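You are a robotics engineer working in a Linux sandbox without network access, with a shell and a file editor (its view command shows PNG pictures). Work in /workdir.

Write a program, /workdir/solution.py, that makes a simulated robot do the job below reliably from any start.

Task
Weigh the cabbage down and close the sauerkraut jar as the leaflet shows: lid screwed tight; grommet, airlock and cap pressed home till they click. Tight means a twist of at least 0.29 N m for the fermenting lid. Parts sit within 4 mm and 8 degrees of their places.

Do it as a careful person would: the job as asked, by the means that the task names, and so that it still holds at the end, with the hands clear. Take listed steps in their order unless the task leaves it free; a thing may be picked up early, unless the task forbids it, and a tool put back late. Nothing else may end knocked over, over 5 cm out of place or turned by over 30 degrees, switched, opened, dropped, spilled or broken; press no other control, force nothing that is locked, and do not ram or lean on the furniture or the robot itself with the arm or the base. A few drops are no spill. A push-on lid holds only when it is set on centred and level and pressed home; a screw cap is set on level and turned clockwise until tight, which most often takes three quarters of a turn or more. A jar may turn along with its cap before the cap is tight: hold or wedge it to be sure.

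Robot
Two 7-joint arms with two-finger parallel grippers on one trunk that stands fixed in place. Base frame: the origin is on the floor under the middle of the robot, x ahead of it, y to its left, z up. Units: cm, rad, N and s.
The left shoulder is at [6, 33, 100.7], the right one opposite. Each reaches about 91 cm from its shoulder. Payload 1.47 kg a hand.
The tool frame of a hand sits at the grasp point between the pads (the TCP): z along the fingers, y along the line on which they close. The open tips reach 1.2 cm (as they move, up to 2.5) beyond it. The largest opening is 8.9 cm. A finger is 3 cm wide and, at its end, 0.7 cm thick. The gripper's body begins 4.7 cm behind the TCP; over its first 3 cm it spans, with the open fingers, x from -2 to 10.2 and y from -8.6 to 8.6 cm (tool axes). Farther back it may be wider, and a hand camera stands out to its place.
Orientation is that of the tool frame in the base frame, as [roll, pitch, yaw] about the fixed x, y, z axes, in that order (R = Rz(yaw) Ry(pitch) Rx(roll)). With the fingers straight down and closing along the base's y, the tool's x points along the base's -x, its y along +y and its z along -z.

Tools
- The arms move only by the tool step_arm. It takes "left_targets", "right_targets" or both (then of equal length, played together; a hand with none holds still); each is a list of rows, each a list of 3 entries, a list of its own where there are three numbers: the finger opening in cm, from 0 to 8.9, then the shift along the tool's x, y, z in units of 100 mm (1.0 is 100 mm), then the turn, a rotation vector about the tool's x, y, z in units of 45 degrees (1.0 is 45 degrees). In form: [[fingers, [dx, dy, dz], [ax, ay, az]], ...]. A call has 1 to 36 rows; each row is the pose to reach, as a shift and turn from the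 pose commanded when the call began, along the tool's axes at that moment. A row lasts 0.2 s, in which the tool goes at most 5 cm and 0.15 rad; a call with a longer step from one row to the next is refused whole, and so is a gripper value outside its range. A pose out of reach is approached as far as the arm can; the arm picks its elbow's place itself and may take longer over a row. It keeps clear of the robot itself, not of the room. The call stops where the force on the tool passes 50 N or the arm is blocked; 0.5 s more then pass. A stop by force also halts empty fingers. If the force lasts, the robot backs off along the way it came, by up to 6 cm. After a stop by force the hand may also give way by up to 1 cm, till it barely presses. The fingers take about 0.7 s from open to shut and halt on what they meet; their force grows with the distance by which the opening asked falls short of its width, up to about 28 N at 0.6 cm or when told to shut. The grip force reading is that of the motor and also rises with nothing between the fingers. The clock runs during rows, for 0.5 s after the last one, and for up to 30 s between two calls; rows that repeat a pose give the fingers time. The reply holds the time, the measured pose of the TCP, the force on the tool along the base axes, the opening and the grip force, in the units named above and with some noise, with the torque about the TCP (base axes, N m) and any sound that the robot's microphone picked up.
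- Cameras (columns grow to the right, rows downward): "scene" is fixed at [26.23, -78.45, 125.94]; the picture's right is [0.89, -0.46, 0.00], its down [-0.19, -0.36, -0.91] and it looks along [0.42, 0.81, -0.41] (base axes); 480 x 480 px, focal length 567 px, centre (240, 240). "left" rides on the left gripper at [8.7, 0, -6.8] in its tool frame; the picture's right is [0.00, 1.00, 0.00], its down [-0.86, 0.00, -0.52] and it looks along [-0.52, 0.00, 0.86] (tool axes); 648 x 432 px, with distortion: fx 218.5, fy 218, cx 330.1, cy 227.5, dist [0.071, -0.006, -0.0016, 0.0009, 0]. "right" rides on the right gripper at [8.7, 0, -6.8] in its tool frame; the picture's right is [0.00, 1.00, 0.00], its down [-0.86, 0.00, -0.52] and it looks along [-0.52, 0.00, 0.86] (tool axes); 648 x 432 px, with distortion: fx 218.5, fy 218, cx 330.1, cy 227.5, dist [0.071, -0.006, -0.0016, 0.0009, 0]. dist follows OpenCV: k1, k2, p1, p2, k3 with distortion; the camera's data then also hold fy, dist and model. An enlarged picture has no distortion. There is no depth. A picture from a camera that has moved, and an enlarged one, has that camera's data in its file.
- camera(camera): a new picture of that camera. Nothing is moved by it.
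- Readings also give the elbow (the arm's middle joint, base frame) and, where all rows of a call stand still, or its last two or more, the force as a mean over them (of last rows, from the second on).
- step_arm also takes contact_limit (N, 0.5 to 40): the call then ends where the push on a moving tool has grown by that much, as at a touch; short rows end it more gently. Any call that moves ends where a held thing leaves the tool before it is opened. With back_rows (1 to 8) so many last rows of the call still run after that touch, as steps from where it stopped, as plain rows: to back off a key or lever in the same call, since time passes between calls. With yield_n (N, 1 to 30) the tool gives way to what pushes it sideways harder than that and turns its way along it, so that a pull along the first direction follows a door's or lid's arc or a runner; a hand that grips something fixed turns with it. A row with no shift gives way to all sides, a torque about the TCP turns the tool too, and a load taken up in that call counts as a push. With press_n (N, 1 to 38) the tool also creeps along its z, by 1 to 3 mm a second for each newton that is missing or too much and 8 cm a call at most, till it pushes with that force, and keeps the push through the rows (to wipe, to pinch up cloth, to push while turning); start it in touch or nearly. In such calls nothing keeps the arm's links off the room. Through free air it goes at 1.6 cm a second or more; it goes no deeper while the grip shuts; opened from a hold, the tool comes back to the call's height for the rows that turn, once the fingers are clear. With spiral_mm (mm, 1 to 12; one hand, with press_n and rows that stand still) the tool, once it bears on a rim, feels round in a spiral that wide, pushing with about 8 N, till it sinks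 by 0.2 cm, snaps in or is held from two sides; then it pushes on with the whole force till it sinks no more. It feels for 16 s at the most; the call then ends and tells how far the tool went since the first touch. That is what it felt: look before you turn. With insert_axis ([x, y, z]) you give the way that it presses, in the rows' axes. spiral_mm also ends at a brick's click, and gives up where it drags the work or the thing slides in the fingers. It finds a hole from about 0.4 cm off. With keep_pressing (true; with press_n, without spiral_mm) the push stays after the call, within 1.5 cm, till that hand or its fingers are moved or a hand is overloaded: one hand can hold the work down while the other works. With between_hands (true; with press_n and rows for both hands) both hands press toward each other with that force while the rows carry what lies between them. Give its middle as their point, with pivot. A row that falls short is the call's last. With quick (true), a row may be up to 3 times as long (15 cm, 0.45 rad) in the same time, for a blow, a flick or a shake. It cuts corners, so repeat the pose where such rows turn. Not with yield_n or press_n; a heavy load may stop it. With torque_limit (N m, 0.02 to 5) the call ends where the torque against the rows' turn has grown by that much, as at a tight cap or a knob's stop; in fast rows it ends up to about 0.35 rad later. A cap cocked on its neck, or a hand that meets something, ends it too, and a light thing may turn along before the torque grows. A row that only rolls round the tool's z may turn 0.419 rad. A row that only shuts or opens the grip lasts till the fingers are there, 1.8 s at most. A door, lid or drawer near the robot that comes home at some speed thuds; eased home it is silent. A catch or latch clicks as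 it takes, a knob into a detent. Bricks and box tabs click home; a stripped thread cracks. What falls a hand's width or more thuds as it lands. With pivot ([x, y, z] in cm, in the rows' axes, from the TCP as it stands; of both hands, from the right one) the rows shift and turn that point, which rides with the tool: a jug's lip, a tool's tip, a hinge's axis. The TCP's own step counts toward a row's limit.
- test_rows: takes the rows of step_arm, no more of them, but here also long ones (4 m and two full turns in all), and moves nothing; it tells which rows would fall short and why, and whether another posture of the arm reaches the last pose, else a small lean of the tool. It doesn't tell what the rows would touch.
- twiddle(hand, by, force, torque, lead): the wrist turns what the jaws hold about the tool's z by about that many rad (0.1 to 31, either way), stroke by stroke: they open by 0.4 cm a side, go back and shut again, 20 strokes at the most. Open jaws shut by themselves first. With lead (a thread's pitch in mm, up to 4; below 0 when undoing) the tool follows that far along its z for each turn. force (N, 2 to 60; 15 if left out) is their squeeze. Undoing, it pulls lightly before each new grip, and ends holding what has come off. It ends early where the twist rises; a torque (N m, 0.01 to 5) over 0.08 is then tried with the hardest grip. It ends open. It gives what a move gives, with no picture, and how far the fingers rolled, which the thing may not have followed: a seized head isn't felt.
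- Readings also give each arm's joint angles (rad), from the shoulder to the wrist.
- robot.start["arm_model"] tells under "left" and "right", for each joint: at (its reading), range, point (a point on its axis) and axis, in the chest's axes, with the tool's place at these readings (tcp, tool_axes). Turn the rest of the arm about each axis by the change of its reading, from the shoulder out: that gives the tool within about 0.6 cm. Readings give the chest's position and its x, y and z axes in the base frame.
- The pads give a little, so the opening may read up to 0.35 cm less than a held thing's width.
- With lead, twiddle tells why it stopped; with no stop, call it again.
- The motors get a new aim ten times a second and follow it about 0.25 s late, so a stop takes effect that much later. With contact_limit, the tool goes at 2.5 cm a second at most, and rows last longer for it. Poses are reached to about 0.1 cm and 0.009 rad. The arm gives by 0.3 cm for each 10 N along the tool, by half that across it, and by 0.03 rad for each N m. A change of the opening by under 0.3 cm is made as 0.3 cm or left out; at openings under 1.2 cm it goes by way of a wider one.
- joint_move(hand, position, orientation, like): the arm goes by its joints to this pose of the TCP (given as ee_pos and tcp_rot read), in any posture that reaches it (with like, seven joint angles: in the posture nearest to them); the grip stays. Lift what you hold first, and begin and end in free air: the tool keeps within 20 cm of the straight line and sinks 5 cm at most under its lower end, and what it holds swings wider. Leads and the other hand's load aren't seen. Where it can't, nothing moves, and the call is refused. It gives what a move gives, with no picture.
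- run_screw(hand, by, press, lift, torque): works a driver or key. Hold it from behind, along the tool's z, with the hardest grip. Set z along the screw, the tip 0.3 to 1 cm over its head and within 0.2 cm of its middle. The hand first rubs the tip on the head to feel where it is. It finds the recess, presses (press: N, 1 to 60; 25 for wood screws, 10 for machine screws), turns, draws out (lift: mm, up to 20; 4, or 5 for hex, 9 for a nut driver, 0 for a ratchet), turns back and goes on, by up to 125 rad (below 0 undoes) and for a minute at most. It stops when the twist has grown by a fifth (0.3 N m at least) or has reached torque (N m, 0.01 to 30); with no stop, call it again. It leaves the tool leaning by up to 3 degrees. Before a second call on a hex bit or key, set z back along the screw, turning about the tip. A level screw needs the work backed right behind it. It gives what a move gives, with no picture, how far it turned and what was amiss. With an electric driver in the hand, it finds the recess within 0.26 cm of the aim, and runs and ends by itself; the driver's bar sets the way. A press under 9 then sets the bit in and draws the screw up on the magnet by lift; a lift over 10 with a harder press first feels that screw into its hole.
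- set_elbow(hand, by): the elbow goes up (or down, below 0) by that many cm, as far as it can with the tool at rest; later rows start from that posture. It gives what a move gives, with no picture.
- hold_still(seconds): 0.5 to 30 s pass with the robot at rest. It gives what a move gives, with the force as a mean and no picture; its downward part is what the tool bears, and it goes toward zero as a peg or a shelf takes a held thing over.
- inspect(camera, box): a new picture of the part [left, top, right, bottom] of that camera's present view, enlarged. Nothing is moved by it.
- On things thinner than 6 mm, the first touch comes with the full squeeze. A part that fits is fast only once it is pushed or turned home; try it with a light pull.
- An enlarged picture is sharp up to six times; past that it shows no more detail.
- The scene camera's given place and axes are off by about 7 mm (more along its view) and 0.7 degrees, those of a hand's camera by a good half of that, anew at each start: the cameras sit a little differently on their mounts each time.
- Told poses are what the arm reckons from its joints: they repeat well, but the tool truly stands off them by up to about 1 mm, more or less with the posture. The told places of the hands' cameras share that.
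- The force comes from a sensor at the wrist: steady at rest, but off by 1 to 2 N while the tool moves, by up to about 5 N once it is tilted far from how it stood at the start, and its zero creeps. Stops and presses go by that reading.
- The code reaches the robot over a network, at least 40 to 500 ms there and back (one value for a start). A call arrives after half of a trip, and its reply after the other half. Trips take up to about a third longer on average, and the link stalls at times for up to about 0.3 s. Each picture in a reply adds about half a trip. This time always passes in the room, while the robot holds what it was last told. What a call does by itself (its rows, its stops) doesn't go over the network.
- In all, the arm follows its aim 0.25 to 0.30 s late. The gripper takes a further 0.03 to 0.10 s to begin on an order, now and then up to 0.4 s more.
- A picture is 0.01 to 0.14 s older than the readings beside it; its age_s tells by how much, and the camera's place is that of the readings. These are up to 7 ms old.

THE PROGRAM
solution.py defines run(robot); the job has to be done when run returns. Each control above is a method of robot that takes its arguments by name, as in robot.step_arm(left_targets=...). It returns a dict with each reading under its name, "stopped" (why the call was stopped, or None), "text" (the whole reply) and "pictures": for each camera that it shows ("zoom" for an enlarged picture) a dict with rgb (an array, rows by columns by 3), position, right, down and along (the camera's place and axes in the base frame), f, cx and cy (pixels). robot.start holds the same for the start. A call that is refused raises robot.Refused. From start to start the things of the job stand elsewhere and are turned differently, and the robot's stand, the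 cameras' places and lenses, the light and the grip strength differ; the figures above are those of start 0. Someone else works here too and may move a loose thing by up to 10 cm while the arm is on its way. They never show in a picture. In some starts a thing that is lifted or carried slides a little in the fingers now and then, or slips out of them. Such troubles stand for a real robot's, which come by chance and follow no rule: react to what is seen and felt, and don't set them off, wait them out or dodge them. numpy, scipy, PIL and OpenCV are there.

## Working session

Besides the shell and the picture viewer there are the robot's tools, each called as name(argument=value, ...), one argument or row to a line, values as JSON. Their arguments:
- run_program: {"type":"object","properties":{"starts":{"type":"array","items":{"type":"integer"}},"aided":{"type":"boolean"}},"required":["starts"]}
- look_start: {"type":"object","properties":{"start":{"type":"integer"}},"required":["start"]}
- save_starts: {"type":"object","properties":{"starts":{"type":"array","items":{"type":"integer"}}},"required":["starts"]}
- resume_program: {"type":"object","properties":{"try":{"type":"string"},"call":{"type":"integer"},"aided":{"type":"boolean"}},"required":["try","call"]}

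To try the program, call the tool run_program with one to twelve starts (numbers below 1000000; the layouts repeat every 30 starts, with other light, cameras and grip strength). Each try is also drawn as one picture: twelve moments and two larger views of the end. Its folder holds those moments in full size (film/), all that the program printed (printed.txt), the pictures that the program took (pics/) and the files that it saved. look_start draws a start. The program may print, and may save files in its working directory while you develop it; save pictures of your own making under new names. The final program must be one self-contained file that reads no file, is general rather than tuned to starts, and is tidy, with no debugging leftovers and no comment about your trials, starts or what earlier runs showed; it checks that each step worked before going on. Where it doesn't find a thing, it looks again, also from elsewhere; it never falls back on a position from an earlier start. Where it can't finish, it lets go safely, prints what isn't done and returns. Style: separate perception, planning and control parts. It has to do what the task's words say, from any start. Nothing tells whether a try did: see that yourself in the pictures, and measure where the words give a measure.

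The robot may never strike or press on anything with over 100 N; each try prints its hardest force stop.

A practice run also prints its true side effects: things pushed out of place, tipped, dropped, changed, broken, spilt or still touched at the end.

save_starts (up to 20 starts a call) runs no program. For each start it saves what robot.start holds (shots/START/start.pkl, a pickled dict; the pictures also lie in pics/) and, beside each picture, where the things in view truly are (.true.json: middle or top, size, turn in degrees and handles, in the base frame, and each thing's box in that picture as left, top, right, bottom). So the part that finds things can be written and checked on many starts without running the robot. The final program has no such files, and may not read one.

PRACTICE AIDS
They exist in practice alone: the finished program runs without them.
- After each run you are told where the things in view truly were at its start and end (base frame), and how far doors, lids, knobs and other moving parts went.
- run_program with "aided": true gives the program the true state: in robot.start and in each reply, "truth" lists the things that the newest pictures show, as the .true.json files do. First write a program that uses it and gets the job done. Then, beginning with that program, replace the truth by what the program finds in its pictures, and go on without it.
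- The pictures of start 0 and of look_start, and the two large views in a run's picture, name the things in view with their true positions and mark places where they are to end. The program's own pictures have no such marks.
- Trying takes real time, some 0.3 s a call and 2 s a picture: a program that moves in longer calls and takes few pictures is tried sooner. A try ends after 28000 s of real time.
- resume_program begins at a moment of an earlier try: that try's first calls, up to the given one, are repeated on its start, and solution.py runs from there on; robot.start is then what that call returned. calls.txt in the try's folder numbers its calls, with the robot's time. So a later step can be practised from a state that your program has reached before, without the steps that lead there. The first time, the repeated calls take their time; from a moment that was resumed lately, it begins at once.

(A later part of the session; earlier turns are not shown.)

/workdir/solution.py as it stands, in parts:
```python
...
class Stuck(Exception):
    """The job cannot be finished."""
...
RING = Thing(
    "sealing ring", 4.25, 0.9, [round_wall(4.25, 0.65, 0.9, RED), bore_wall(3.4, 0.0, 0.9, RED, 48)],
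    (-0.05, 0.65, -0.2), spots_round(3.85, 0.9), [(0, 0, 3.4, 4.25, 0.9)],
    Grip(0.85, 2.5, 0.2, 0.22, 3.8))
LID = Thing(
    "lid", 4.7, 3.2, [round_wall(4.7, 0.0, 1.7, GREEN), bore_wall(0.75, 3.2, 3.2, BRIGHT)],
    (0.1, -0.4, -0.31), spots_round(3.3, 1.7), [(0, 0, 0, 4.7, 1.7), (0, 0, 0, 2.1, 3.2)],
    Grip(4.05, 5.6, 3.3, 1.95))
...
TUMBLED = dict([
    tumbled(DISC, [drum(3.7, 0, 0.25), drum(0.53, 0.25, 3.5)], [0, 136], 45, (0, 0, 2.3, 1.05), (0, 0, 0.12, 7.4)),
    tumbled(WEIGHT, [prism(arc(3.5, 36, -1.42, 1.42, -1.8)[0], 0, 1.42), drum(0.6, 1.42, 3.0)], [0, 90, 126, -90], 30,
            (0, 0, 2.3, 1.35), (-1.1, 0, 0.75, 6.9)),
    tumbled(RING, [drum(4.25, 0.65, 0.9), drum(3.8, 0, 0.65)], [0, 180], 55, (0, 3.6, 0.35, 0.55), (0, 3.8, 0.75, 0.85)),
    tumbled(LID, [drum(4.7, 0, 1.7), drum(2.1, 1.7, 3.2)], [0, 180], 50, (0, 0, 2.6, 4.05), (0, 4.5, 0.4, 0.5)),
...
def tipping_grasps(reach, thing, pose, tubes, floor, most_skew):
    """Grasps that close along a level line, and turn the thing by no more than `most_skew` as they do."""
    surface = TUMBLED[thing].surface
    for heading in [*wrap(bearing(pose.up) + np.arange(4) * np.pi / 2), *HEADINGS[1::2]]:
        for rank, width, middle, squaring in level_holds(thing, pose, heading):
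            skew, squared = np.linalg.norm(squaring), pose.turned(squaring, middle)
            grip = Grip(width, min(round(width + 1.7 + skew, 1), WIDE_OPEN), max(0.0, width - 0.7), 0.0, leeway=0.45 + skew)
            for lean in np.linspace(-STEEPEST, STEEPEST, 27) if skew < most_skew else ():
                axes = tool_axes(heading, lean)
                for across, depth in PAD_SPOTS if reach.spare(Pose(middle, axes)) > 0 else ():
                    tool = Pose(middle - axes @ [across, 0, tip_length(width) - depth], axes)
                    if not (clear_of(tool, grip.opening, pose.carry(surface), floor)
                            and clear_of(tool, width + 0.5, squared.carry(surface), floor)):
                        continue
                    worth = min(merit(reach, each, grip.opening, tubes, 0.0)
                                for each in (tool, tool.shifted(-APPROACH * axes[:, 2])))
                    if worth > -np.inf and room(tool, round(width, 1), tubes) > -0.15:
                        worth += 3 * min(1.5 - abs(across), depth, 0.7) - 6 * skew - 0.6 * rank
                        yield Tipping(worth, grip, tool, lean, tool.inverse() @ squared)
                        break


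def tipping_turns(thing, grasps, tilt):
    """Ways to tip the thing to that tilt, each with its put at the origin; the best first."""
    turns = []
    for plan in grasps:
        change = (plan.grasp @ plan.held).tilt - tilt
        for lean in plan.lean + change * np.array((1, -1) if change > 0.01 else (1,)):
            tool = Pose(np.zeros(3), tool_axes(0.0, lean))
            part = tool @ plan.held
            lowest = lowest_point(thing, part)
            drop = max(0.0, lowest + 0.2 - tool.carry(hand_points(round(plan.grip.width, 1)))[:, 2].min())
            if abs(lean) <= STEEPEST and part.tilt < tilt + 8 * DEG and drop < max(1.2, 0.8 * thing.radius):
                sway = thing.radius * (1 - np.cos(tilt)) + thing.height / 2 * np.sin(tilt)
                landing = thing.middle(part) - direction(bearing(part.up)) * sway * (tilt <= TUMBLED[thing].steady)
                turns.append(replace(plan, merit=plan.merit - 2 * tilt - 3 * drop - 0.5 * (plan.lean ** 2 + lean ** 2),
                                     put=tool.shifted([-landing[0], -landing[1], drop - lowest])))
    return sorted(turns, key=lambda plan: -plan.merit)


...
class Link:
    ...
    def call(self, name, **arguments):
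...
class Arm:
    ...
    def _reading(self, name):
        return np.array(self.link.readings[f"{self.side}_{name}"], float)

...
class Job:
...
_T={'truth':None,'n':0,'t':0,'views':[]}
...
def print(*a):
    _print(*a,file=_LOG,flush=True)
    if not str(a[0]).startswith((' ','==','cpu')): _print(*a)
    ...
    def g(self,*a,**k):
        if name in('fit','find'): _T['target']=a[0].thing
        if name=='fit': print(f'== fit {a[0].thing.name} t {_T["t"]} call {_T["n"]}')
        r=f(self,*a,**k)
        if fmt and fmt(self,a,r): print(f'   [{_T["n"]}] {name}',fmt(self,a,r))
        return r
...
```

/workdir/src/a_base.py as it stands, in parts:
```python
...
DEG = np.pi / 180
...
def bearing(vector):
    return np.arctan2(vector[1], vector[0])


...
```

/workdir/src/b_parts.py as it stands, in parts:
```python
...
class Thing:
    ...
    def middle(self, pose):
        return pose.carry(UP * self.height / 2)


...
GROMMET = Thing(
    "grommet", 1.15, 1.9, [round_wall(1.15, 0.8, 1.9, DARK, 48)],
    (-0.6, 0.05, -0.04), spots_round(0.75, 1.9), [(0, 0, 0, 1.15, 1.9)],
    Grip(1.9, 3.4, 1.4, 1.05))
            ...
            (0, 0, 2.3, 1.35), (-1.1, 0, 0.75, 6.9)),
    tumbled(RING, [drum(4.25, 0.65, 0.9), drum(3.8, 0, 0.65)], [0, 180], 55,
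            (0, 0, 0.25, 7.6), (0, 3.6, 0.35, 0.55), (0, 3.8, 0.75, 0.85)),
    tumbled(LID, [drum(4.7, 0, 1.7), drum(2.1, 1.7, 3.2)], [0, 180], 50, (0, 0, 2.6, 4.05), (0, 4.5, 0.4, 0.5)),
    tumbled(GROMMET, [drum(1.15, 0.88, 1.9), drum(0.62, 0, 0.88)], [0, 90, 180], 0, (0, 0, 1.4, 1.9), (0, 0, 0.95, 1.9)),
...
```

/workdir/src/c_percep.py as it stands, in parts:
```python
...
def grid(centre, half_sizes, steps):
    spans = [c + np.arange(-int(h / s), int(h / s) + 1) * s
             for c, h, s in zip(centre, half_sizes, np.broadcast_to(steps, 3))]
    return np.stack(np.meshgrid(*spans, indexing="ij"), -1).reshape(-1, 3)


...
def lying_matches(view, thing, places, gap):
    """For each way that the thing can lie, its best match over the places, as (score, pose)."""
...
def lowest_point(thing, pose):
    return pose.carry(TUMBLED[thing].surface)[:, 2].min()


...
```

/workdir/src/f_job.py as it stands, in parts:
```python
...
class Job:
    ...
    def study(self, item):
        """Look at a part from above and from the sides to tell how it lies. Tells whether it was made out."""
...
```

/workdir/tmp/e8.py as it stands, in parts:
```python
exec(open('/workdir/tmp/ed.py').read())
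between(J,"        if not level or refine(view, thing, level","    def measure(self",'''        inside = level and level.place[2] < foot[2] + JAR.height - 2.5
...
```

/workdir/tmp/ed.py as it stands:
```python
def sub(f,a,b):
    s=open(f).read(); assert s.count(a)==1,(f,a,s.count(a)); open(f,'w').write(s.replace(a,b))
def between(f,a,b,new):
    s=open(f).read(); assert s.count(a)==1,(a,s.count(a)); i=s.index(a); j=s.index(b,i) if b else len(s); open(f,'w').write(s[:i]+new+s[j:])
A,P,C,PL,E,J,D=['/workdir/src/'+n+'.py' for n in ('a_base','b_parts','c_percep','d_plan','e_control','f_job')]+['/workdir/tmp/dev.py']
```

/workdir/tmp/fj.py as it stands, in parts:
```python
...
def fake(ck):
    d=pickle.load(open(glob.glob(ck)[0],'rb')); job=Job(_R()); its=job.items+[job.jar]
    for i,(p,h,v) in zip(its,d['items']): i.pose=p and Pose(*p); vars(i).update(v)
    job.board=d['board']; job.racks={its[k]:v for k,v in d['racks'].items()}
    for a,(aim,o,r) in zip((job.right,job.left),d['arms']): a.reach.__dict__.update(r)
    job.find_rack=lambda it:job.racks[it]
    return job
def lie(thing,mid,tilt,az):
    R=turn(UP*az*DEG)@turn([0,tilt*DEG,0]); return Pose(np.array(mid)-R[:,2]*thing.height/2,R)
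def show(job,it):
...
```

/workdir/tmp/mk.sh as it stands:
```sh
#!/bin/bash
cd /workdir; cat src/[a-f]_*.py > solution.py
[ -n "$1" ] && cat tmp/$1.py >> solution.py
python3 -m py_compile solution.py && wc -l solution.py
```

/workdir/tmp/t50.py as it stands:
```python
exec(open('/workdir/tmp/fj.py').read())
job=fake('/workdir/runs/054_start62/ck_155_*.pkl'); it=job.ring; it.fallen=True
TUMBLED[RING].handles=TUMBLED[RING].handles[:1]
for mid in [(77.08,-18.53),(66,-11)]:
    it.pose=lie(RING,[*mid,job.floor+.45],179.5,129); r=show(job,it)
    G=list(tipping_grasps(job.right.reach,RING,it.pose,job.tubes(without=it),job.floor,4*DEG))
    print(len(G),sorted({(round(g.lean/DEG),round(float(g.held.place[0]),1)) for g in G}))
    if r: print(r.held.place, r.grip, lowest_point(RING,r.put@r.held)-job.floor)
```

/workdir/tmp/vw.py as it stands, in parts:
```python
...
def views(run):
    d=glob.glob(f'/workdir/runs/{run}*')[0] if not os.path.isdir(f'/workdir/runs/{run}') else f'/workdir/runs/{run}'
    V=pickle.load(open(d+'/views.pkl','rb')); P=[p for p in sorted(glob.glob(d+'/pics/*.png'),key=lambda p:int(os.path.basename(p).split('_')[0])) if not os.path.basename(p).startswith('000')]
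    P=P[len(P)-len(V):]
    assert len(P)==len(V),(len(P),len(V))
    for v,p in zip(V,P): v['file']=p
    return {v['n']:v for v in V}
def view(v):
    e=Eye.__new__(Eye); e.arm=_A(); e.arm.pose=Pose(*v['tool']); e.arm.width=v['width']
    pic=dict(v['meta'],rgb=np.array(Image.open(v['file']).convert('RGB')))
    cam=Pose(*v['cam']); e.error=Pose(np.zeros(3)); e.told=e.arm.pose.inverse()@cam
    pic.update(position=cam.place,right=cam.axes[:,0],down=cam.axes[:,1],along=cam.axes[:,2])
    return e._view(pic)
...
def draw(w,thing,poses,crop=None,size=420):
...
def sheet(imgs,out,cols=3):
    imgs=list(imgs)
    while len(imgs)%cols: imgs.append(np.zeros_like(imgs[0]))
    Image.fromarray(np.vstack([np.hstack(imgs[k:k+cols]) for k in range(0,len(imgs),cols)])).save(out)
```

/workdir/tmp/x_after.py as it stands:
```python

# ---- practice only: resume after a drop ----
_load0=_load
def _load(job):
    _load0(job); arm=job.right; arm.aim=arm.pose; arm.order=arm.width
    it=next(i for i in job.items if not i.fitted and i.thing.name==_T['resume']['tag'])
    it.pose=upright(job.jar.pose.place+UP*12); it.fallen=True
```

```bash
cd /workdir; python3 - <<'E'
exec(open('tmp/ed.py').read())
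sub(PL,"drop < max(1.2, 0.8 * thing.radius):","drop < max(1.2, thing.radius):")
E
python3 tmp/t50.py; tmp/mk.sh dev; cat tmp/x_after.py >> solution.py; cat >> solution.py <<'E'
TUMBLED[RING].handles=TUMBLED[RING].handles[:1]
_lg=Arm.let_go
def _l(self,o):
    self.link.call('inspect',camera='scene',box=[120,160,400,440]); _lg(self,o); self.link.call('inspect',camera='scene',box=[120,160,400,440])
Arm.let_go=_l
_su=Job.stand_up
def _s(self,*a):
    _su(self,*a); self.link.call('inspect',camera='scene',box=[120,160,400,440]); _T['k']=_T.get('k',0)+1
    if _T['k']>1: raise Stuck('test over')
Job.stand_up=_s
_tl2=Job.fit
def _ff(s,item):
    if item.thing is LID: raise Stuck('test over')
    _tl2(s,item)
Job.fit=_ff
E
cp runs/054_start62/ck_155_sealing_ring.pkl tmp/resume.pkl
```

```text
sealing ring mid [ 77.08 -18.53  75.38] tilt 179 az 129: ->180 w 7.6 skew 1 h 39 lean 30 -> h 30 lean 30 spot [65.52 -5.74 74.93] merit 0.0 cpu 3.4
30 [(-15, 1.2), (-10, 0.6), (15, 0.1), (20, -1.2), (20, -0.9), (25, -0.9), (25, -0.5), (30, -0.9), (35, -0.9), (40, -0.8), (45, -0.8), (50, -1.1), (50, -0.8), (55, -1.1)]
[-0.88  0.    1.12] Grip(width=7.6, opening=8.9, order=6.8999999999999995, height=0.0, aside=0.0, leans=(0.5410520681182421, 0.7330382858376184), leeway=np.float64(0.45872664625997167)) 0.11149903427916286
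sealing ring mid [ 66.   -11.    75.38] tilt 179 az 129: ->55 w 7.6 skew 0 h -60 lean 65 -> h 130 lean -60 spot [66.52 -0.74 74.93] merit -8.9 cpu 2.1
204 [(-40, 0.8), (-35, 0.9), (-30, 0.9), (-25, 0.9), (-25, 1.2), (-20, 0.5), (-20, 0.9), (-20, 1.2), (-15, -0.1), (-15, 0.5), (-15, 0.9), (-15, 1.2), (-10, -0.6), (-10, -0.0), (-10, 0.6), (-10, 1.3), (-5, -1.0), (-5, -0.6), (-5, -0.0), (-5, 0.6), (-5, 1.3), (0, -1.0), (0, -0.6), (0, 0.0), (0, 0.6), (0, 1.0), (5, -1.3), (5, -0.6), (5, 0.0), (5, 0.6), (5, 1.0), (10, -1.3), (10, -0.6), (10, 0.0), (10, 0.6), (15, -1.2), (15, -0.9), (15, -0.5), (15, 0.1), (20, -1.2), (20, -0.9), (20, -0.5), (25, -1.2), (25, -0.9), (30, -1.2), (30, -0.9), (35, -0.9), (40, -0.8), (45, -0.8), (50, -0.8), (55, -1.1), (55, -0.8), (60, -1.1), (60, -0.8), (65, -1.1)]
[-1.07  0.    0.93] Grip(width=7.6, opening=8.9, order=6.8999999999999995, height=0.0, aside=0.0, leans=(0.5410520681182421, 0.7330382858376184), leeway=np.float64(0.45136513133634876)) 3.8142192978397276
2139 solution.py
```

resume_program(
  try="054_start62",
  call=167,
  aided=true,
)

```text
start 62: the program ran to its end; ended at 576 s after 137 calls; force stops 0; side effects: none; picture: runs/055_start62/film.png
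truly, at the start (base frame, cm): press disc middle [62.5, 3.5, 76.7], turned -90.0 degrees; half weight middle [62.5, 12.4, 76.5], turned -90.0 degrees; half weight middle [73.0, 12.4, 76.5], turned -90.0 degrees; sealing ring middle [62.5, -7.6, 75.4], turned -90.0 degrees; float bell middle [60.0, -29.0, 76.5], turned -90.0 degrees; fermenting lid middle [62.5, -19.8, 76.6], turned -90.0 degrees; rubber grommet middle [74.0, -25.0, 77.4], turned -90.0 degrees; airlock cup middle [74.0, -30.8, 78.9], turned -90.0 degrees; dust cap middle [66.5, -31.2, 75.6], turned -90.0 degrees
truly, at the end (base frame, cm): press disc middle [81.5, -9.0, 85.3], turned -48.0 degrees; half weight middle [81.5, -6.8, 85.4], turned 91.0 degrees; half weight middle [81.5, -11.0, 85.4], turned -91.0 degrees; sealing ring middle [78.1, -18.5, 75.4], turned 49.0 degrees; float bell middle [60.0, -29.0, 76.5], turned -90.0 degrees; fermenting lid middle [62.5, -19.8, 76.6], turned -90.0 degrees; rubber grommet middle [74.0, -25.0, 77.4], turned -90.0 degrees; airlock cup middle [74.0, -30.8, 78.9], turned -90.0 degrees; dust cap middle [66.5, -31.2, 75.6], turned -90.0 degrees; slate slab middle [73.5, -9.0, 75.7], turned -90.0 degrees; sauerkraut jar middle [81.5, -9.0, 81.3], turned -90.0 degrees
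Trying again: the fingers missed the sealing ring.
Trying again: the fingers missed the sealing ring.
Trying again: the fingers missed the sealing ring.
Trying again: the fingers missed the sealing ring.
Trying again: the fingers missed the sealing ring.
Trying again: the fingers missed the sealing ring.
Trying again: the fingers missed the sealing ring.
Trying again: the fingers missed the sealing ring.
Not finished: the sealing ring could not be picked up. Not fitted: sealing ring, lid, grommet, airlock cup, float bell, dust cap.
```

```bash
cd /workdir; head -14 runs/055_start62/log.txt | cut -c1-170; ls runs/055_start62; grep -c . runs/055_start62/calls.txt; cat >> solution.py <<'E'
_pin=Arm.pinches
def _pn(s,g):
    if g.width>7: print('   pinch',s.width,s._reading('gripper_force'),s.order)
    return _pin(s,g) or (g.width>7 and s.width>s.order+.02)
Arm.pinches=_pn
E
sed -i 's/max(0.0, width - 0.7), 0.0, leeway/max(0.0, width - (2.0 if width > 7.5 else 0.7)), 0.0, leeway/' solution.py
```

```text
   [2] misfit       weight [81.54 -7.09 83.76] s 1.00 d [ 0.01  0.18 -0.04] tilt 0.0 yaw 91.3 err [ 0.03 -0.04 -0.14] Ttilt 0 Tyaw 91.0
   [4] misfit       weight [ 81.52 -10.9   83.59] s 1.00 d [-0.02 -0.02 -0.21] tilt 0.0 yaw -90.6 err [ 0.02 -0.15 -0.31] Ttilt 0 Tyaw -91.0
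== fit sealing ring t 327.4 call 4
   [18] STUDY sealing ring mid [ 77.1  -18.53  75.33] tilt 179.3 az 132 score 0.89 open 0.00 err [-0.   -0.03 -0.07] Ttilt 180
   TIP sealing ring 179->55 w 7.6 h 30 lean 65 -> h 130 lean -59 spot [66.52 -0.74 74.93] drop 3.75 merit -7.8 cpu 1.6
   TIP sealing ring 179->179 w 7.6 h 40 lean 30 -> h 30 lean 29 spot [65.52 -5.74 74.93] drop 0.00 merit -0.1 cpu 3.1
Trying again: the fingers missed the sealing ring.
   [34] STUDY sealing ring mid [ 77.23 -18.51  75.36] tilt 179.3 az 117 score 0.91 open 0.00 err [ 0.03 -0.11 -0.04] Ttilt 180
   TIP sealing ring 179->56 w 7.6 h 0 lean 65 -> h 130 lean -59 spot [66.52 -0.74 74.93] drop 3.22 merit -6.3 cpu 1.6
   TIP sealing ring 179->179 w 7.6 h 60 lean 30 -> h 30 lean 30 spot [65.52 -5.74 74.93] drop 0.00 merit -0.2 cpu 3.1
Trying again: the fingers missed the sealing ring.
   [50] STUDY sealing ring mid [ 77.33 -18.48  75.34] tilt 179.7 az 138 score 0.96 open 0.00 err [ 0.03 -0.08 -0.06] Ttilt 180
   TIP sealing ring 180->56 w 7.6 h 30 lean 65 -> h 130 lean -60 spot [66.52 -0.74 74.93] drop 3.82 merit -8.1 cpu 1.4
   TIP sealing ring 180->180 w 7.6 h 60 lean 30 -> h 30 lean 30 spot [65.52 -5.74 74.93] drop 0.00 merit -0.2 cpu 2.7
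calls.txt
ck_4_sealing_ring.pkl
film
film.png
log.txt
pics
printed.txt
solution.py
views.pkl
304
```

resume_program(
  try="054_start62",
  call=167,
  aided=true,
)

```text
start 62: the program ran to its end; ended at 561 s after 130 calls; force stops 1, the hardest at 50 N; side effects: none; picture: runs/056_start62/film.png
truly, at the start (base frame, cm): press disc middle [62.5, 3.5, 76.7], turned -90.0 degrees; half weight middle [62.5, 12.4, 76.5], turned -90.0 degrees; half weight middle [73.0, 12.4, 76.5], turned -90.0 degrees; sealing ring middle [62.5, -7.6, 75.4], turned -90.0 degrees; float bell middle [60.0, -29.0, 76.5], turned -90.0 degrees; fermenting lid middle [62.5, -19.8, 76.6], turned -90.0 degrees; rubber grommet middle [74.0, -25.0, 77.4], turned -90.0 degrees; airlock cup middle [74.0, -30.8, 78.9], turned -90.0 degrees; dust cap middle [66.5, -31.2, 75.6], turned -90.0 degrees
truly, at the end (base frame, cm): press disc middle [81.5, -9.0, 85.3], turned -48.0 degrees; half weight middle [81.5, -6.8, 85.4], turned 91.0 degrees; half weight middle [81.5, -11.0, 85.4], turned -91.0 degrees; sealing ring middle [77.5, -18.2, 75.4], turned 48.0 degrees; float bell middle [60.0, -29.0, 76.5], turned -90.0 degrees; fermenting lid middle [62.5, -19.8, 76.6], turned -90.0 degrees; rubber grommet middle [74.0, -25.0, 77.4], turned -90.0 degrees; airlock cup middle [74.0, -30.8, 78.9], turned -90.0 degrees; dust cap middle [66.5, -31.2, 75.6], turned -90.0 degrees; slate slab middle [73.5, -9.0, 75.7], turned -90.0 degrees; sauerkraut jar middle [81.5, -9.0, 81.3], turned -90.0 degrees
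Trying again: the sealing ring slipped out of the fingers.
Trying again: the sealing ring slipped out of the fingers.
Trying again: the sealing ring slipped out of the fingers.
Trying again: the sealing ring slipped out of the fingers.
Trying again: the sealing ring slipped out of the fingers.
Trying again: the sealing ring slipped out of the fingers.
Trying again: the sealing ring slipped out of the fingers.
Trying again: the sealing ring slipped out of the fingers.
Not finished: the sealing ring could not be picked up. Not fitted: sealing ring, lid, grommet, airlock cup, float bell, dust cap.
```

```bash
cd /workdir; grep -v TIP runs/056_start62/log.txt | sed -n 4,26p | cut -c1-150
```

```text
   [18] STUDY sealing ring mid [ 77.09 -18.53  75.36] tilt 179.3 az 131 score 0.93 open 0.00 err [-0.01 -0.03 -0.04] Ttilt 180
   pinch 5.71 3.3 5.6
   [22] take w 5.71 f 3.3 q [-0.03  0.89  0.26  1.49  0.27  0.35 -0.84]
      [23] ['stopped in row 4 (right hand): the held thing left the tool'] z 79.63
Trying again: the sealing ring slipped out of the fingers.
   pinch 5.57 0.1 5.6
   [34] STUDY sealing ring mid [ 77.12 -18.47  75.33] tilt 179.3 az 99 score 0.89 open 0.00 err [ 0.02 -0.07 -0.07] Ttilt 180
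   pinch 5.77 4.5 5.6
   [37] take w 5.77 f 4.5 q [-0.13  0.9   0.38  1.56  0.29  0.23 -0.93]
      [38] ['stopped in row 3 (right hand): the held thing left the tool'] z 79.44
Trying again: the sealing ring slipped out of the fingers.
   pinch 5.57 0.0 5.6
   [49] STUDY sealing ring mid [ 77.34 -18.45  75.34] tilt 179.3 az 91 score 0.97 open 0.00 err [ 0.04 -0.05 -0.06] Ttilt 180
   pinch 5.8 5.6 5.6
   [52] take w 5.8 f 5.6 q [-0.15  0.99  0.39  1.32  0.2   0.6  -1.18]
      [53] ['stopped in row 4 (right hand): the held thing left the tool'] z 79.56
Trying again: the sealing ring slipped out of the fingers.
   pinch 5.6 0.1 5.6
   [64] STUDY sealing ring mid [ 77.41 -18.26  75.33] tilt 179.2 az 101 score 0.93 open 0.00 err [ 0.01 -0.06 -0.07] Ttilt 180
   pinch 5.71 4.7 5.6
   [67] take w 5.71 f 4.7 q [-0.14  0.99  0.39  1.31  0.21  0.6  -1.18]
      [68] ['stopped in row 4 (right hand): the held thing left the tool'] z 80.37
Trying again: the sealing ring slipped out of the fingers.
```

```bash
cd /workdir; for d in runs/0[345]*_start*; do f=$d/log.txt; [ -f $f ] || f=$d/printed.txt; case $d in runs/049*|runs/05[02356]*) continue;; esac; n=$(grep -c "left the tool" $f); s=$(grep -A3 "left the tool" $f | grep -o "the [a-z ]* slipped" | sed 's/the //; s/ slipped//' | tr '\n' ','); [ "$n" != 0 ] && echo -n "$(basename $d): $s  | "; done; echo; ls -d runs/0[345]*_start* | wc -l; grep -h "DRILL drop" runs/0{48,51,54}*/log.txt | sed 's/.*drop //; s/ at.*//' | sort | uniq -c; grep -h "STUDY \(sealing\|lid\)" runs/0{48,51,54}*/log.txt | grep -o "STUDY [a-z]*\|Ttilt.*" | paste - - | sort | uniq -c
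```

```text
030_start4: sealing ring,  | 030_start9: sealing ring,  | 032_start10: sealing ring,  | 033_start18: press disc,  | 033_start3: half weight,  | 040_start10: press disc,  | 040_start18: half weight,  | 043_start18:   | 044_start18:   | 045_start12:   | 047_start31: half weight,  | 047_start32: dust cap,  | 047_start36: half weight,  | 048_start42: half weight,dust cap,  | 054_start60: sealing ring,lid,dust cap,  | 054_start62: sealing ring,  | 054_start64: float bell,  | 054_start65: airlock cup,  | 
78
      9 airlock cup
      4 dust cap
      3 float bell
      9 grommet
      8 half weight
      7 lid
      9 press disc
     11 sealing ring
      6 STUDY lid	Ttilt 0
      2 STUDY lid	Ttilt 20
      1 STUDY lid	Ttilt 9
      5 STUDY sealing	Ttilt 0
      1 STUDY sealing	Ttilt 166
      1 STUDY sealing	Ttilt 170
     14 STUDY sealing	Ttilt 180
```

```bash
cd /workdir; python3 - <<'E'
exec(open('tmp/ed.py').read())
sub(P,"""[0, 180], 55,
            (0, 0, 0.25, 7.6), (0, 3.6""","""[0, 180], 72, (0, 3.6""")
sub(P,"[0, 180], 50, (0, 0, 2.6","[0, 180], 66, (0, 0, 2.6")
sub(PL,"drop < max(1.2, thing.radius):","drop < 1.2:")
E
cat > tmp/t50.py <<'E'
exec(open('/workdir/tmp/fj.py').read())
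job=fake('/workdir/runs/054_start62/ck_155_*.pkl')
for it,h in ((job.ring,.45),(job.lid,1.6),(job.cap,.6)):
  it.fallen=True; keep=it.pose
  for mid in [(77.08,-18.53),(66,-9),(72,-2)]:
    it.pose=lie(it.thing,[*mid,job.floor+h],179.5,129); r=show(job,it)
    if r: print('   ',r.held.place, lowest_point(it.thing,r.put@r.held)-job.floor)
  it.pose=keep
E
python3 tmp/t50.py; grep -h "TIP" runs/0{48,51,54}*/log.txt | grep -v sealing | awk '{for(i=1;i<=NF;i++) if($i=="drop" && $(i+1)>0.8) print}' | cut -c1-110 | head
```

```text
sealing ring mid [ 77.08 -18.53  75.38] tilt 179 az 129: ->72 w 0.55 skew 1 h 39 lean 60 -> h 110 lean -48 spot [65.52 -5.74 74.93] merit 1.9 cpu 1.3
    [-1.    3.6   2.17] 0.0
sealing ring mid [66.   -9.   75.38] tilt 179 az 129: ->72 w 0.55 skew 0 h 20 lean 60 -> h 110 lean -48 spot [65.52 -5.74 74.93] merit 3.3 cpu 2.2
    [-1.    3.6   2.17] 0.0
sealing ring mid [72.   -2.   75.38] tilt 179 az 129: ->72 w 0.55 skew 0 h 20 lean 60 -> h 110 lean -48 spot [65.52 -5.74 74.93] merit 3.2 cpu 1.4
    [-1.    3.6   2.17] 1.4210854715202004e-14
lid mid [ 77.08 -18.53  76.53] tilt 179 az 129: ->66 w 0.5 skew 0 h 40 lean 65 -> h 130 lean -49 spot [66.52  6.26 74.93] merit 3.3 cpu 9.8
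    [-0.64  4.5   1.27] 0.0
lid mid [66.   -9.   76.53] tilt 179 az 129: ->66 w 0.5 skew 0 h 129 lean -50 -> h 30 lean 63 spot [66.52  6.26 74.93] merit 3.5 cpu 11.5
    [ 0.69 -4.5   1.59] 1.4210854715202004e-14
lid mid [72.   -2.   76.53] tilt 179 az 129: ->66 w 0.5 skew 0 h 20 lean 65 -> h 130 lean -49 spot [66.52  6.26 74.93] merit 3.6 cpu 7.9
    [-0.64  4.5   1.27] 1.4210854715202004e-14
dust cap mid [ 77.08 -18.53  75.53] tilt 179 az 129: ->90 w 4.1 skew 0 h 40 lean 50 -> h 130 lean -40 spot [62.52  2.26 74.93] merit 1.2 cpu 2.9
    [-0.84  0.    1.7 ] 0.2607464684374321
dust cap mid [66.   -9.   75.53] tilt 179 az 129: ->90 w 4.1 skew 0 h 40 lean 55 -> h 130 lean -35 spot [62.52  2.26 74.93] merit 1.8 cpu 4.0
    [-0.81 -0.    1.74] 0.08817136116256563
dust cap mid [72.   -2.   75.53] tilt 179 az 129: ->90 w 4.1 skew 0 h -20 lean 60 -> h 130 lean -30 spot [62.52  2.26 74.93] merit 2.6 cpu 3.3
    [-0.78  0.    1.79] 0.0
```

```bash
cd /workdir; cat > tmp/x_stop.py <<'E'

# ---- practice only: stop after the part in hand ----
_ff0=Job.fit
def _ff(s,item):
    if not item.fitted and item.thing.name!=_T['resume']['tag']: raise Stuck('test over')
    _ff0(s,item)
Job.fit=_ff
E
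tmp/mk.sh dev; cat tmp/x_after.py tmp/x_stop.py >> solution.py
```

```text
2138 solution.py
```

resume_program(
  try="054_start62",
  call=167,
  aided=true,
)

```text
start 62: the program ran to its end; ended at 435 s after 65 calls; force stops 0; side effects: none; picture: runs/057_start62/film.png
truly, at the start (base frame, cm): press disc middle [62.5, 3.5, 76.7], turned -90.0 degrees; half weight middle [62.5, 12.4, 76.5], turned -90.0 degrees; half weight middle [73.0, 12.4, 76.5], turned -90.0 degrees; sealing ring middle [62.5, -7.6, 75.4], turned -90.0 degrees; float bell middle [60.0, -29.0, 76.5], turned -90.0 degrees; fermenting lid middle [62.5, -19.8, 76.6], turned -90.0 degrees; rubber grommet middle [74.0, -25.0, 77.4], turned -90.0 degrees; airlock cup middle [74.0, -30.8, 78.9], turned -90.0 degrees; dust cap middle [66.5, -31.2, 75.6], turned -90.0 degrees
truly, at the end (base frame, cm): press disc middle [81.5, -9.0, 85.3], turned -48.0 degrees; half weight middle [81.5, -6.8, 85.4], turned 91.0 degrees; half weight middle [81.5, -11.0, 85.4], turned -91.0 degrees; sealing ring middle [81.5, -9.0, 87.3], turned -82.0 degrees; float bell middle [60.0, -29.0, 76.5], turned -90.0 degrees; fermenting lid middle [62.5, -19.8, 76.6], turned -90.0 degrees; rubber grommet middle [74.0, -25.0, 77.4], turned -90.0 degrees; airlock cup middle [74.0, -30.8, 78.9], turned -90.0 degrees; dust cap middle [66.5, -31.2, 75.6], turned -90.0 degrees; slate slab middle [73.5, -9.0, 75.7], turned -90.0 degrees; sauerkraut jar middle [81.5, -9.0, 81.3], turned -90.0 degrees
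Not finished: test over. Not fitted: lid, grommet, airlock cup, float bell, dust cap.
```

```bash
cd /workdir; sed -n '4,40p' runs/057_start62/log.txt | cut -c1-150
```

```text
   [18] STUDY sealing ring mid [ 77.08 -18.52  75.36] tilt 179.8 az -57 score 0.85 open 0.00 err [-0.02 -0.02 -0.04] Ttilt 180
   TIP sealing ring 180->72 w 0.55 h 40 lean 60 -> h 110 lean -48 spot [65.52 -5.74 74.93] drop 0.00 merit 1.8 cpu 1.3
   [23] take w 0.45 f 25.6 q [-0.65  1.25  0.94  1.87 -0.19 -0.33 -1.  ]
      [29] ['stopped in row 14 (right hand): CONTACT'] z 79.39
   [31] lower left 0.14 foot [66.48 -8.51 78.68]
   [44] STUDY sealing ring mid [64.77 -4.87 75.41] tilt 0.2 az 178 score 0.99 open 0.00 err [ 0.07 -0.07  0.01] Ttilt 0
   [46] measure     ng ring [64.76 -4.87 74.95] s 1.00 d [-0.01 -0.01 -0.  ] tilt 0.0 err [ 0.06 -0.07  0.  ] Ttilt 0
   [49] pick_up     ng ring [64.76 -4.86 74.93] s 1.00 d [-0.    0.01  0.01] tilt 0.0 err [ 0.06 -0.06 -0.02] Ttilt 0
   [51] pick_up h 20->20 lean 31 goal [81.53 -9.07 86.85] merit 4.6 w 0.81 f 23.7 q [ 0.02 -0.59  0.12]
   [53] HELD        ng ring [ 79.68 -14.19  89.39] s 0.99 d [0.36 0.1  0.06] tilt 0.1 err [ 0.08 -0.09 -0.06] Ttilt 1
   [53] measure_bas jar     [81.53 -9.07 74.95] s 0.00 d [0. 0. 0.] tilt 0 err [ 0.03 -0.07 -0.05] Ttilt 0
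      [58] ['stopped in row 9 (right hand): CONTACT'] z 90.25
   [60] lower left 0.77 foot [81.5  -9.04 87.05]
   [64] misfit      ng ring [81.48 -9.04 86.82] s 0.97 d [-0.05  0.04 -0.03] tilt 0.0 err [-0.02 -0.04 -0.03] Ttilt 0
Not finished: test over. Not fitted: lid, grommet, airlock cup, float bell, dust cap.
cpu 4 s
```

```bash
cd /workdir; grep -n "DRILL\|left the tool" runs/054_start6{1,3,7,8}/log.txt | cut -c1-130; ls runs/054_start6{1,3,7}/ck_*{cap,grommet}*; cp runs/054_start67/ck_346_dust_cap.pkl tmp/resume.pkl
```

```text
runs/054_start61/log.txt:54:   [122] DRILL drop sealing ring at [81.46 -8.91 87.89]
runs/054_start61/log.txt:100:   [243] DRILL drop grommet at [77.75 -9.37 91.37]
runs/054_start63/log.txt:28:   [58] DRILL drop half weight at [74.67  7.38 79.59]
runs/054_start63/log.txt:42:   [101] DRILL drop half weight at [62.57 12.57 76.95]
runs/054_start63/log.txt:119:   [295] DRILL drop grommet at [77.89 -9.56 91.28]
runs/054_start63/log.txt:162:   [374] DRILL drop airlock cup at [ 78.07 -10.14  92.42]
runs/054_start63/log.txt:194:   [436] DRILL drop dust cap at [ 73.17 -18.98  91.21]
runs/054_start67/log.txt:53:   [120] DRILL drop sealing ring at [ 72.92 -11.68  89.17]
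runs/054_start67/log.txt:69:   [164] DRILL drop lid at [ 72.13 -14.41  89.33]
runs/054_start67/log.txt:119:   [288] DRILL drop airlock cup at [ 74.84 -27.26  78.82]
runs/054_start67/log.txt:153:   [358] DRILL drop dust cap at [81.61 -9.24 96.32]
runs/054_start68/log.txt:19:   [35] DRILL drop press disc at [69.68 -3.09 87.17]
runs/054_start68/log.txt:60:   [138] DRILL drop sealing ring at [81.55 -9.11 88.98]
runs/054_start68/log.txt:77:   [174] DRILL drop lid at [81.52 -9.15 88.74]
runs/054_start68/log.txt:148:   [353] DRILL drop airlock cup at [ 77.9  -10.47  92.31]
runs/054_start68/log.txt:180:   [414] DRILL drop dust cap at [ 73.17 -19.1   91.25]
runs/054_start61/ck_233_grommet.pkl
runs/054_start63/ck_285_grommet.pkl
runs/054_start63/ck_426_dust_cap.pkl
runs/054_start67/ck_250_grommet.pkl
runs/054_start67/ck_346_dust_cap.pklls: cannot access 'runs/054_start61/ck_*cap*': No such file or directory
```

resume_program(
  try="054_start67",
  call=360,
  aided=true,
)

```text
start 67: the program ran to its end; ended at 767 s after 77 calls; force stops 0; side effects: none; picture: runs/058_start67/film.png
truly, at the start (base frame, cm): press disc middle [62.5, 3.5, 76.7], turned -90.0 degrees; half weight middle [62.5, 12.4, 76.5], turned -90.0 degrees; half weight middle [73.0, 12.4, 76.5], turned -90.0 degrees; sealing ring middle [62.5, -7.6, 75.4], turned -90.0 degrees; float bell middle [60.0, -29.0, 76.5], turned -90.0 degrees; fermenting lid middle [62.5, -19.8, 76.6], turned -90.0 degrees; rubber grommet middle [74.0, -25.0, 77.4], turned -90.0 degrees; airlock cup middle [74.0, -30.8, 78.9], turned -90.0 degrees; dust cap middle [66.5, -31.2, 75.6], turned -90.0 degrees
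truly, at the end (base frame, cm): press disc middle [81.5, -9.0, 85.3], turned -94.0 degrees; half weight middle [81.6, -7.0, 85.4], turned 89.0 degrees; half weight middle [81.5, -11.2, 85.4], turned -93.0 degrees; sealing ring middle [81.5, -9.0, 87.3], turned -91.0 degrees; float bell middle [81.4, -9.1, 93.1], turned -90.0 degrees; fermenting lid middle [81.5, -9.0, 88.0], turned 176.0 degrees; rubber grommet middle [81.5, -9.0, 89.6], turned -68.0 degrees; airlock cup middle [81.5, -9.0, 92.2], turned -95.0 degrees; dust cap middle [81.5, -9.0, 95.5], turned -84.0 degrees; slate slab middle [73.5, -9.0, 75.7], turned -90.0 degrees; sauerkraut jar middle [81.5, -9.0, 81.3], turned -94.0 degrees
The dust cap has caught on the rim; lining it up again.
The jar is closed.
```

```bash
cd /workdir; sed -n '4,50p' runs/058_start67/log.txt | grep -v "push \[" | cut -c1-150
```

```text
   [14] STUDY dust cap mid [81.59 -9.54 96.02] tilt 21.6 az -90 score 0.80 open -0.52 err [ 0.09 -0.14  0.02] Ttilt 21
   TIP dust cap 22->26 w 4.1 h -0 lean 35 -> h 10 lean 9 spot [ 64.59 -20.84  74.98] drop 0.07 merit 4.6 cpu 1.8
   [17] take w 4.2 f 22.0 q [ 0.37  0.75 -0.05  1.18 -0.27  0.65  0.52]
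      [21] ['stopped in row 14 (right hand): CONTACT'] z 77.88
   [23] lower left 0.24 foot [ 64.87 -20.79  75.97]
   [35] STUDY dust cap mid [ 64.7  -20.58  75.6 ] tilt 1.6 az 51 score 0.86 open -0.58 err [ 0.1  -0.18  0.  ] Ttilt 0
   [37] measure     ust cap [ 64.7  -20.58  75.  ] s 1.00 d [ 0.01  0.02 -0.  ] tilt 0.0 err [ 0.1  -0.18 -0.  ] Ttilt 0
   [40] pick_up     ust cap [ 64.67 -20.57  75.  ] s 0.94 d [-0.03  0.01  0.02] tilt 0.0 err [ 0.07 -0.17 -0.  ] Ttilt 0
   [42] pick_up h 20->20 lean 31 goal [81.59 -9.22 94.99] merit 5.2 w 4.08 f 16.4 q [ 0.27 -0.26 -0.02]
   [44] HELD        ust cap [ 78.51 -10.86  97.6 ] s 0.90 d [ 0.01 -0.02 -0.01] tilt 0.0 err [ 0.01 -0.17  0.  ] Ttilt 0
   [44] measure_bas ock cup [81.55 -9.24 88.59] s 1.00 d [-0.04 -0.02  0.  ] tilt 0 err [ 0.05 -0.24  0.04] Ttilt 0
      [49] ['stopped in row 7 (right hand): CONTACT'] z 98.9
   [51] lower left 1.37 foot [81.52 -9.24 95.78]
The dust cap has caught on the rim; lining it up again.
   [54] HELD        ust cap [ 78.42 -10.82  97.64] s 0.88 d [ 0.03  0.01 -0.01] tilt 0.1 err [ 0.02 -0.12 -0.06] Ttilt 0
   [54] measure_bas ock cup [81.58 -9.19 88.59] s 1.00 d [0.03 0.04 0.  ] tilt 0 err [ 0.08 -0.19  0.04] Ttilt 0
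      [57] ['stopped in row 12 (right hand): CONTACT'] z 98.13
   [59] lower left 0.57 foot [81.55 -9.16 95.  ]
   [63] misfit      ust cap [81.59 -9.16 95.08] s 1.00 d [0.01 0.03 0.09] tilt 0.0 err [ 0.09 -0.16  0.08] Ttilt 0
      [67] ['stopped in row 9 (right hand): CONTACT'] z 99.19
   [69] lower left 0.56 foot None
      [74] ['heard: snap'] z 98.99
   [75] press_home latched 3 foot [81.5  -9.18 99.03]
The jar is closed.
cpu 4 s
```

```bash
cd /workdir; cp runs/054_start63/ck_426_dust_cap.pkl tmp/resume.pkl
```

```text
(no output)
```

resume_program(
  try="054_start63",
  call=438,
  aided=true,
)

```text
start 63: the program ran to its end; ended at 1019 s after 73 calls; force stops 0; side effects: none; picture: runs/059_start63/film.png
truly, at the start (base frame, cm): press disc middle [62.5, 3.5, 76.7], turned -90.0 degrees; half weight middle [62.5, 12.4, 76.5], turned -90.0 degrees; half weight middle [73.0, 12.4, 76.5], turned -90.0 degrees; sealing ring middle [62.5, -7.6, 75.4], turned -90.0 degrees; float bell middle [60.0, -29.0, 76.5], turned -90.0 degrees; fermenting lid middle [62.5, -19.8, 76.6], turned -90.0 degrees; rubber grommet middle [74.0, -25.0, 77.4], turned -90.0 degrees; airlock cup middle [74.0, -30.8, 78.9], turned -90.0 degrees; dust cap middle [66.5, -31.2, 75.6], turned -90.0 degrees
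truly, at the end (base frame, cm): press disc middle [81.7, -9.0, 85.3], turned -94.0 degrees; half weight middle [81.8, -7.0, 85.4], turned 85.0 degrees; half weight middle [81.4, -11.1, 85.4], turned -95.0 degrees; sealing ring middle [81.5, -9.1, 87.3], turned -103.0 degrees; float bell middle [81.4, -9.2, 93.1], turned -86.0 degrees; fermenting lid middle [81.5, -9.0, 88.0], turned 171.0 degrees; rubber grommet middle [81.5, -9.0, 89.7], turned -57.0 degrees; airlock cup middle [81.5, -9.0, 92.2], turned -85.0 degrees; dust cap middle [81.5, -9.0, 95.5], turned 47.0 degrees; slate slab middle [73.5, -9.0, 75.7], turned -90.0 degrees; sauerkraut jar middle [81.5, -9.0, 81.3], turned -94.0 degrees
Trying again: the dust cap slipped out of the fingers.
The jar is closed.
```

```bash
cd /workdir; sed -n '4,50p' runs/059_start63/log.txt | grep -v "push \[\|CONTACT" | cut -c1-150; cp runs/054_start61/ck_233_grommet.pkl tmp/resume.pkl
```

```text
   UNWIND from [-0.01  0.37  0.09  2.25 -1.37 -0.07  1.2 ]
   [18] unwind [ 0.24  0.1   0.02  1.85 -0.01  0.65  0.01]
   [20] STUDY dust cap mid [ 70.18 -16.06  75.45] tilt 178.2 az -136 score 0.73 open -0.75 err [ 0.08  0.04 -0.15] Ttilt 180
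   TIP dust cap 90->26 w 4.1 h -30 lean 60 -> h 10 lean -4 spot [ 64.28 -19.54  75.01] drop 0.00 merit 7.0 cpu 2.6
   TIP dust cap 178->90 w 4.1 h 20 lean 65 -> h -30 lean -23 spot [ 64.28 -19.54  75.01] drop 0.00 merit 2.7 cpu 4.8
   [23] take w 4.07 f 19.5 q [ 0.04  0.95  0.19  2.05 -0.15 -0.96 -0.14]
   UNWIND from [ 0.03  0.86  0.19  2.11 -0.15 -0.93 -0.13]
   [26] unwind [ 0.19  0.1   0.07  1.85 -0.01  0.66  0.01]
      [28] ['heard: thud', 'stopped in row 9 (right hand): the held thing left the tool'] z 88.5
Trying again: the dust cap slipped out of the fingers.
   [39] STUDY dust cap mid [ 65.64 -20.16  75.44] tilt 2.4 az -9 score 0.73 open -0.60 err [ 0.04  0.04 -0.16] Ttilt 0
   [41] measure     ust cap [ 65.64 -20.12  74.86] s 1.00 d [0.03 0.03 0.02] tilt 0.0 err [ 0.04  0.08 -0.14] Ttilt 0
   [44] pick_up     ust cap [ 65.67 -20.16  74.87] s 0.96 d [ 0.02 -0.03 -0.13] tilt 0.0 err [ 0.07  0.04 -0.13] Ttilt 0
   [46] pick_up h 20->20 lean 31 goal [81.52 -9.01 94.86] merit 5.2 w 4.05 f 16.3 q [ 0.25 -0.25 -0.01]
   [48] HELD        ust cap [ 77.97 -10.32  97.47] s 0.83 d [ 0.04 -0.   -0.03] tilt 0.1 err [ 0.07 -0.02 -0.03] Ttilt 0
   [48] measure_bas ock cup [81.55 -9.02 88.46] s 1.00 d [ 0.03 -0.01  0.  ] tilt 0 err [ 0.05 -0.02 -0.09] Ttilt 0
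   [56] lower left 0.74 foot [81.57 -9.06 95.02]
   [60] misfit      ust cap [81.5  -9.03 94.93] s 1.00 d [-0.05 -0.01  0.07] tilt 0.0 err [ 0.    0.07 -0.07] Ttilt 0
   [64] lower left 0.70 foot None
      [70] ['heard: snap'] z 99.03
   [71] press_home latched 3 foot [81.51 -9.01 99.07]
The jar is closed.
cpu 7 s
```

resume_program(
  try="054_start61",
  call=245,
  aided=true,
)

```text
start 61: the program ran to its end; ended at 645 s after 93 calls; force stops 0; side effects: none; picture: runs/060_start61/film.png
truly, at the start (base frame, cm): press disc middle [62.5, 3.5, 76.7], turned -90.0 degrees; half weight middle [62.5, 12.4, 76.5], turned -90.0 degrees; half weight middle [73.0, 12.4, 76.5], turned -90.0 degrees; sealing ring middle [62.5, -7.6, 75.4], turned -90.0 degrees; float bell middle [60.0, -29.0, 76.5], turned -90.0 degrees; fermenting lid middle [62.5, -19.8, 76.6], turned -90.0 degrees; rubber grommet middle [74.0, -25.0, 77.4], turned -90.0 degrees; airlock cup middle [74.0, -30.8, 78.9], turned -90.0 degrees; dust cap middle [66.5, -31.2, 75.6], turned -90.0 degrees
truly, at the end (base frame, cm): press disc middle [81.6, -9.0, 85.3], turned -91.0 degrees; half weight middle [81.6, -6.9, 85.4], turned 89.0 degrees; half weight middle [81.6, -11.0, 85.4], turned -97.0 degrees; sealing ring middle [81.6, -9.1, 87.3], turned -95.0 degrees; float bell middle [60.0, -29.0, 76.5], turned -90.0 degrees; fermenting lid middle [81.5, -9.0, 88.0], turned 172.0 degrees; rubber grommet middle [64.1, -19.1, 76.1], turned -99.0 degrees; airlock cup middle [74.0, -30.8, 78.9], turned -90.0 degrees; dust cap middle [66.5, -31.2, 75.6], turned -90.0 degrees; slate slab middle [73.5, -9.0, 75.7], turned -90.0 degrees; sauerkraut jar middle [81.5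, -9.0, 81.3], turned -94.0 degrees
Not finished: the grommet is nowhere to be seen. Not fitted: grommet, airlock cup, float bell, dust cap.
```

```bash
cd /workdir; sed -n '4,50p' runs/060_start61/log.txt | grep -v "push \[\|CONTACT" | cut -c1-150
```

```text
   [18] STUDY grommet mid [ 74.66 -12.82  75.9 ] tilt 178.4 az -21 score 0.81 open 0.00 err [-0.04 -0.02 -0.  ] Ttilt 180
   TIP grommet 92->0 w 1.9 h -10 lean 60 -> h 90 lean -32 spot [ 64.18 -19.12  74.92] drop 0.52 merit 5.9 cpu 1.7
   TIP grommet 178->92 w 1.9 h 20 lean 65 -> h -10 lean -24 spot [ 64.18 -19.12  74.92] drop 0.35 merit -0.6 cpu 8.2
   [22] take w 1.55 f 11.5 q [ 0.15  1.01  0.12  1.86 -0.1  -0.85 -0.07]
   UNWIND from [ 0.15  0.92  0.12  1.91 -0.1  -0.81 -0.07]
   [25] unwind [ 0.24  0.1   0.04  1.85 -0.01  0.66  0.01]
   [29] lower left 0.01 foot [ 65.1  -19.26  76.32]
   UNWIND from [-1.    0.84  1.25  2.2  -1.7   0.6   1.15]
   [35] unwind [ 0.21  0.1   0.03  1.85 -0.    0.65  0.  ]
   [43] STUDY grommet mid [ 64.02 -19.08  75.59] tilt 3.7 az 154 score 0.26 open 0.00 err [-0.08  0.02 -0.51] Ttilt 90
   UNWIND from [-0.15  0.04  0.2   2.52 -2.05 -0.12  1.86]
   [57] unwind [ 0.27  0.1   0.    1.85 -0.    0.65  0.  ]
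   [82] STUDY grommet mid [ 79.97 -13.88  76.06] tilt 117.7 az -144 score 0.08 open 0.00 err [15.87  5.22 -0.04] Ttilt 90
Not finished: the grommet is nowhere to be seen. Not fitted: grommet, airlock cup, float bell, dust cap.
cpu 26 s
```

```bash
cd /workdir; cat tmp/vw.py; ls runs/060_start61/pics | grep png | head -30
```

```text
"""rebuild the program's views of a run; overlay outlines"""
import pickle,glob,sys,os
from PIL import Image
exec(''.join(open(f'/workdir/src/{f}.py').read() for f in ('a_base','b_parts','c_percep','d_plan')))
np.set_printoptions(precision=2,suppress=True,linewidth=170)
TH={t.name:t for t in (JAR,DISC,WEIGHT,RING,LID,GROMMET,CUP,BELL,CAP)}
NAMES={'jar':'sauerkraut jar','lid':'fermenting lid','grommet':'rubber grommet'}
class _A: pass
def views(run):
    d=glob.glob(f'/workdir/runs/{run}*')[0] if not os.path.isdir(f'/workdir/runs/{run}') else f'/workdir/runs/{run}'
    V=pickle.load(open(d+'/views.pkl','rb')); P=[p for p in sorted(glob.glob(d+'/pics/*.png'),key=lambda p:int(os.path.basename(p).split('_')[0])) if not os.path.basename(p).startswith('000')]
    P=P[len(P)-len(V):]
    assert len(P)==len(V),(len(P),len(V))
    for v,p in zip(V,P): v['file']=p
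    return {v['n']:v for v in V}
def view(v):
    e=Eye.__new__(Eye); e.arm=_A(); e.arm.pose=Pose(*v['tool']); e.arm.width=v['width']
    pic=dict(v['meta'],rgb=np.array(Image.open(v['file']).convert('RGB')))
    cam=Pose(*v['cam']); e.error=Pose(np.zeros(3)); e.told=e.arm.pose.inverse()@cam
    pic.update(position=cam.place,right=cam.axes[:,0],down=cam.axes[:,1],along=cam.axes[:,2])
    return e._view(pic)
def truth(v,thing,near=None):
    c=[t for t in v['truth'] or [] if t['name']==NAMES.get(thing.name,thing.name)]
    if not c: return None
    near=v['tool'][0] if near is None else near
    t=min(c,key=lambda t:np.linalg.norm(np.array(t['centre'])-near))
    R=turn(UP*t['yaw']*DEG)
    return Pose(np.array(t['centre'])-R@[.25 if thing is WEIGHT else 0,0,thing.height/2],R)
def draw(w,thing,poses,crop=None,size=420):
    img=np.clip(w.rgb-12,0,255).astype(np.uint8)
    px=w.project(poses[0].carry(np.concatenate([arc(thing.radius+(crop or 1.0),16)[0]+UP*z for z in (0,thing.height)])))
    c=(px.min(0)+px.max(0))/2; h=np.ptp(px,axis=0).max()/2; k=size/(2*h)
    M=np.array([[k,0,-(c[0]-h)*k],[0,k,-(c[1]-h)*k]]); M2=M.copy(); M2[:,2]+=0.5*k-0.5
    img=cv2.warpAffine(img,M2,(size,size),flags=cv2.INTER_CUBIC)
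    for pose,col in zip(poses,[(0,255,0),(255,0,0),(0,255,255)]):
        for wall in thing.walls:
            pts=wall.outline(pose.place[None],pose.axes,w.camera.place)[0]; hid=w.hides(pts[0])
            for p,hd in zip(w.project(pts[0]),hid):
                q=(M@[*p,1]-0.5)*16; cv2.circle(img,(int(q[0]),int(q[1])),10 if hd else 20,(255,255,0) if hd else col,-1,cv2.LINE_AA,4)
    return img
def sheet(imgs,out,cols=3):
    imgs=list(imgs)
    while len(imgs)%cols: imgs.append(np.zeros_like(imgs[0]))
    Image.fromarray(np.vstack([np.hstack(imgs[k:k+cols]) for k in range(0,len(imgs),cols)])).save(out)
285_zoom.png
287_zoom.png
289_zoom.png
291_right.png
293_right.png
296_zoom.png
298_zoom.png
300_zoom.png
302_zoom.png
319_right.png
323_zoom.png
325_zoom.png
327_zoom.png
329_zoom.png
331_right.png
333_right.png
336_right.png
338_right.png
340_right.png
342_right.png
346_right.png
348_right.png
352_right.png
354_right.png
356_right.png
358_right.png
360_right.png
362_right.png
364_zoom.png
366_zoom.png
```

```bash
cd /workdir; cat > tmp/t51.py <<'E'
exec(open('/workdir/tmp/vw.py').read())
V=views('060_start61'); print([(n,v['who']) for n,v in V.items() if 28<n<46])
ns=[n for n,v in V.items() if v['who']=='study' and 28<n<46]
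W=[view(V[n]) for n in ns]
print([t for t in V[ns[0]]['truth'] if 'grommet' in t['name']])
shape=TUMBLED[GROMMET].shape; near=np.array([64.1,-19.1,74.92])
M=lying_matches(W[0],GROMMET,grid(near,(2.5,2.5,0),.25),.3)
for s,p in M: print(s,GROMMET.middle(p),p.tilt/DEG,bearing(p.up)/DEG)
p,s=study(W,GROMMET,near); print(GROMMET.middle(p),p.tilt/DEG,s)
sheet([draw(w,shape,[p],1.5,260) for w in W],'/workdir/tmp/a.png',4)
E
python3 tmp/t51.py
```

```text
[(33, 'find_on_board'), (37, 'study'), (39, 'study'), (41, 'study'), (43, 'study'), (45, 'survey')]
[{'name': 'rubber grommet', 'centre': [64.1, -19.1, 76.1], 'size': [2.3, 2.3, 1.9], 'yaw': -99.0, 'tilt': 90, 'foot_top_z': [74.6, 77.6]}]
0.8561420440673828 [ 64.1  -19.1   75.87] 0.0 0.0
0.9055720567703247 [ 64.1  -19.1   76.07] 89.99999999999999 165.0
0.8550073504447937 [ 63.85 -19.1   75.87] 180.0 0.0
[ 64.12 -19.13  76.06] 90.6559897837523 0.8746141887804932
```

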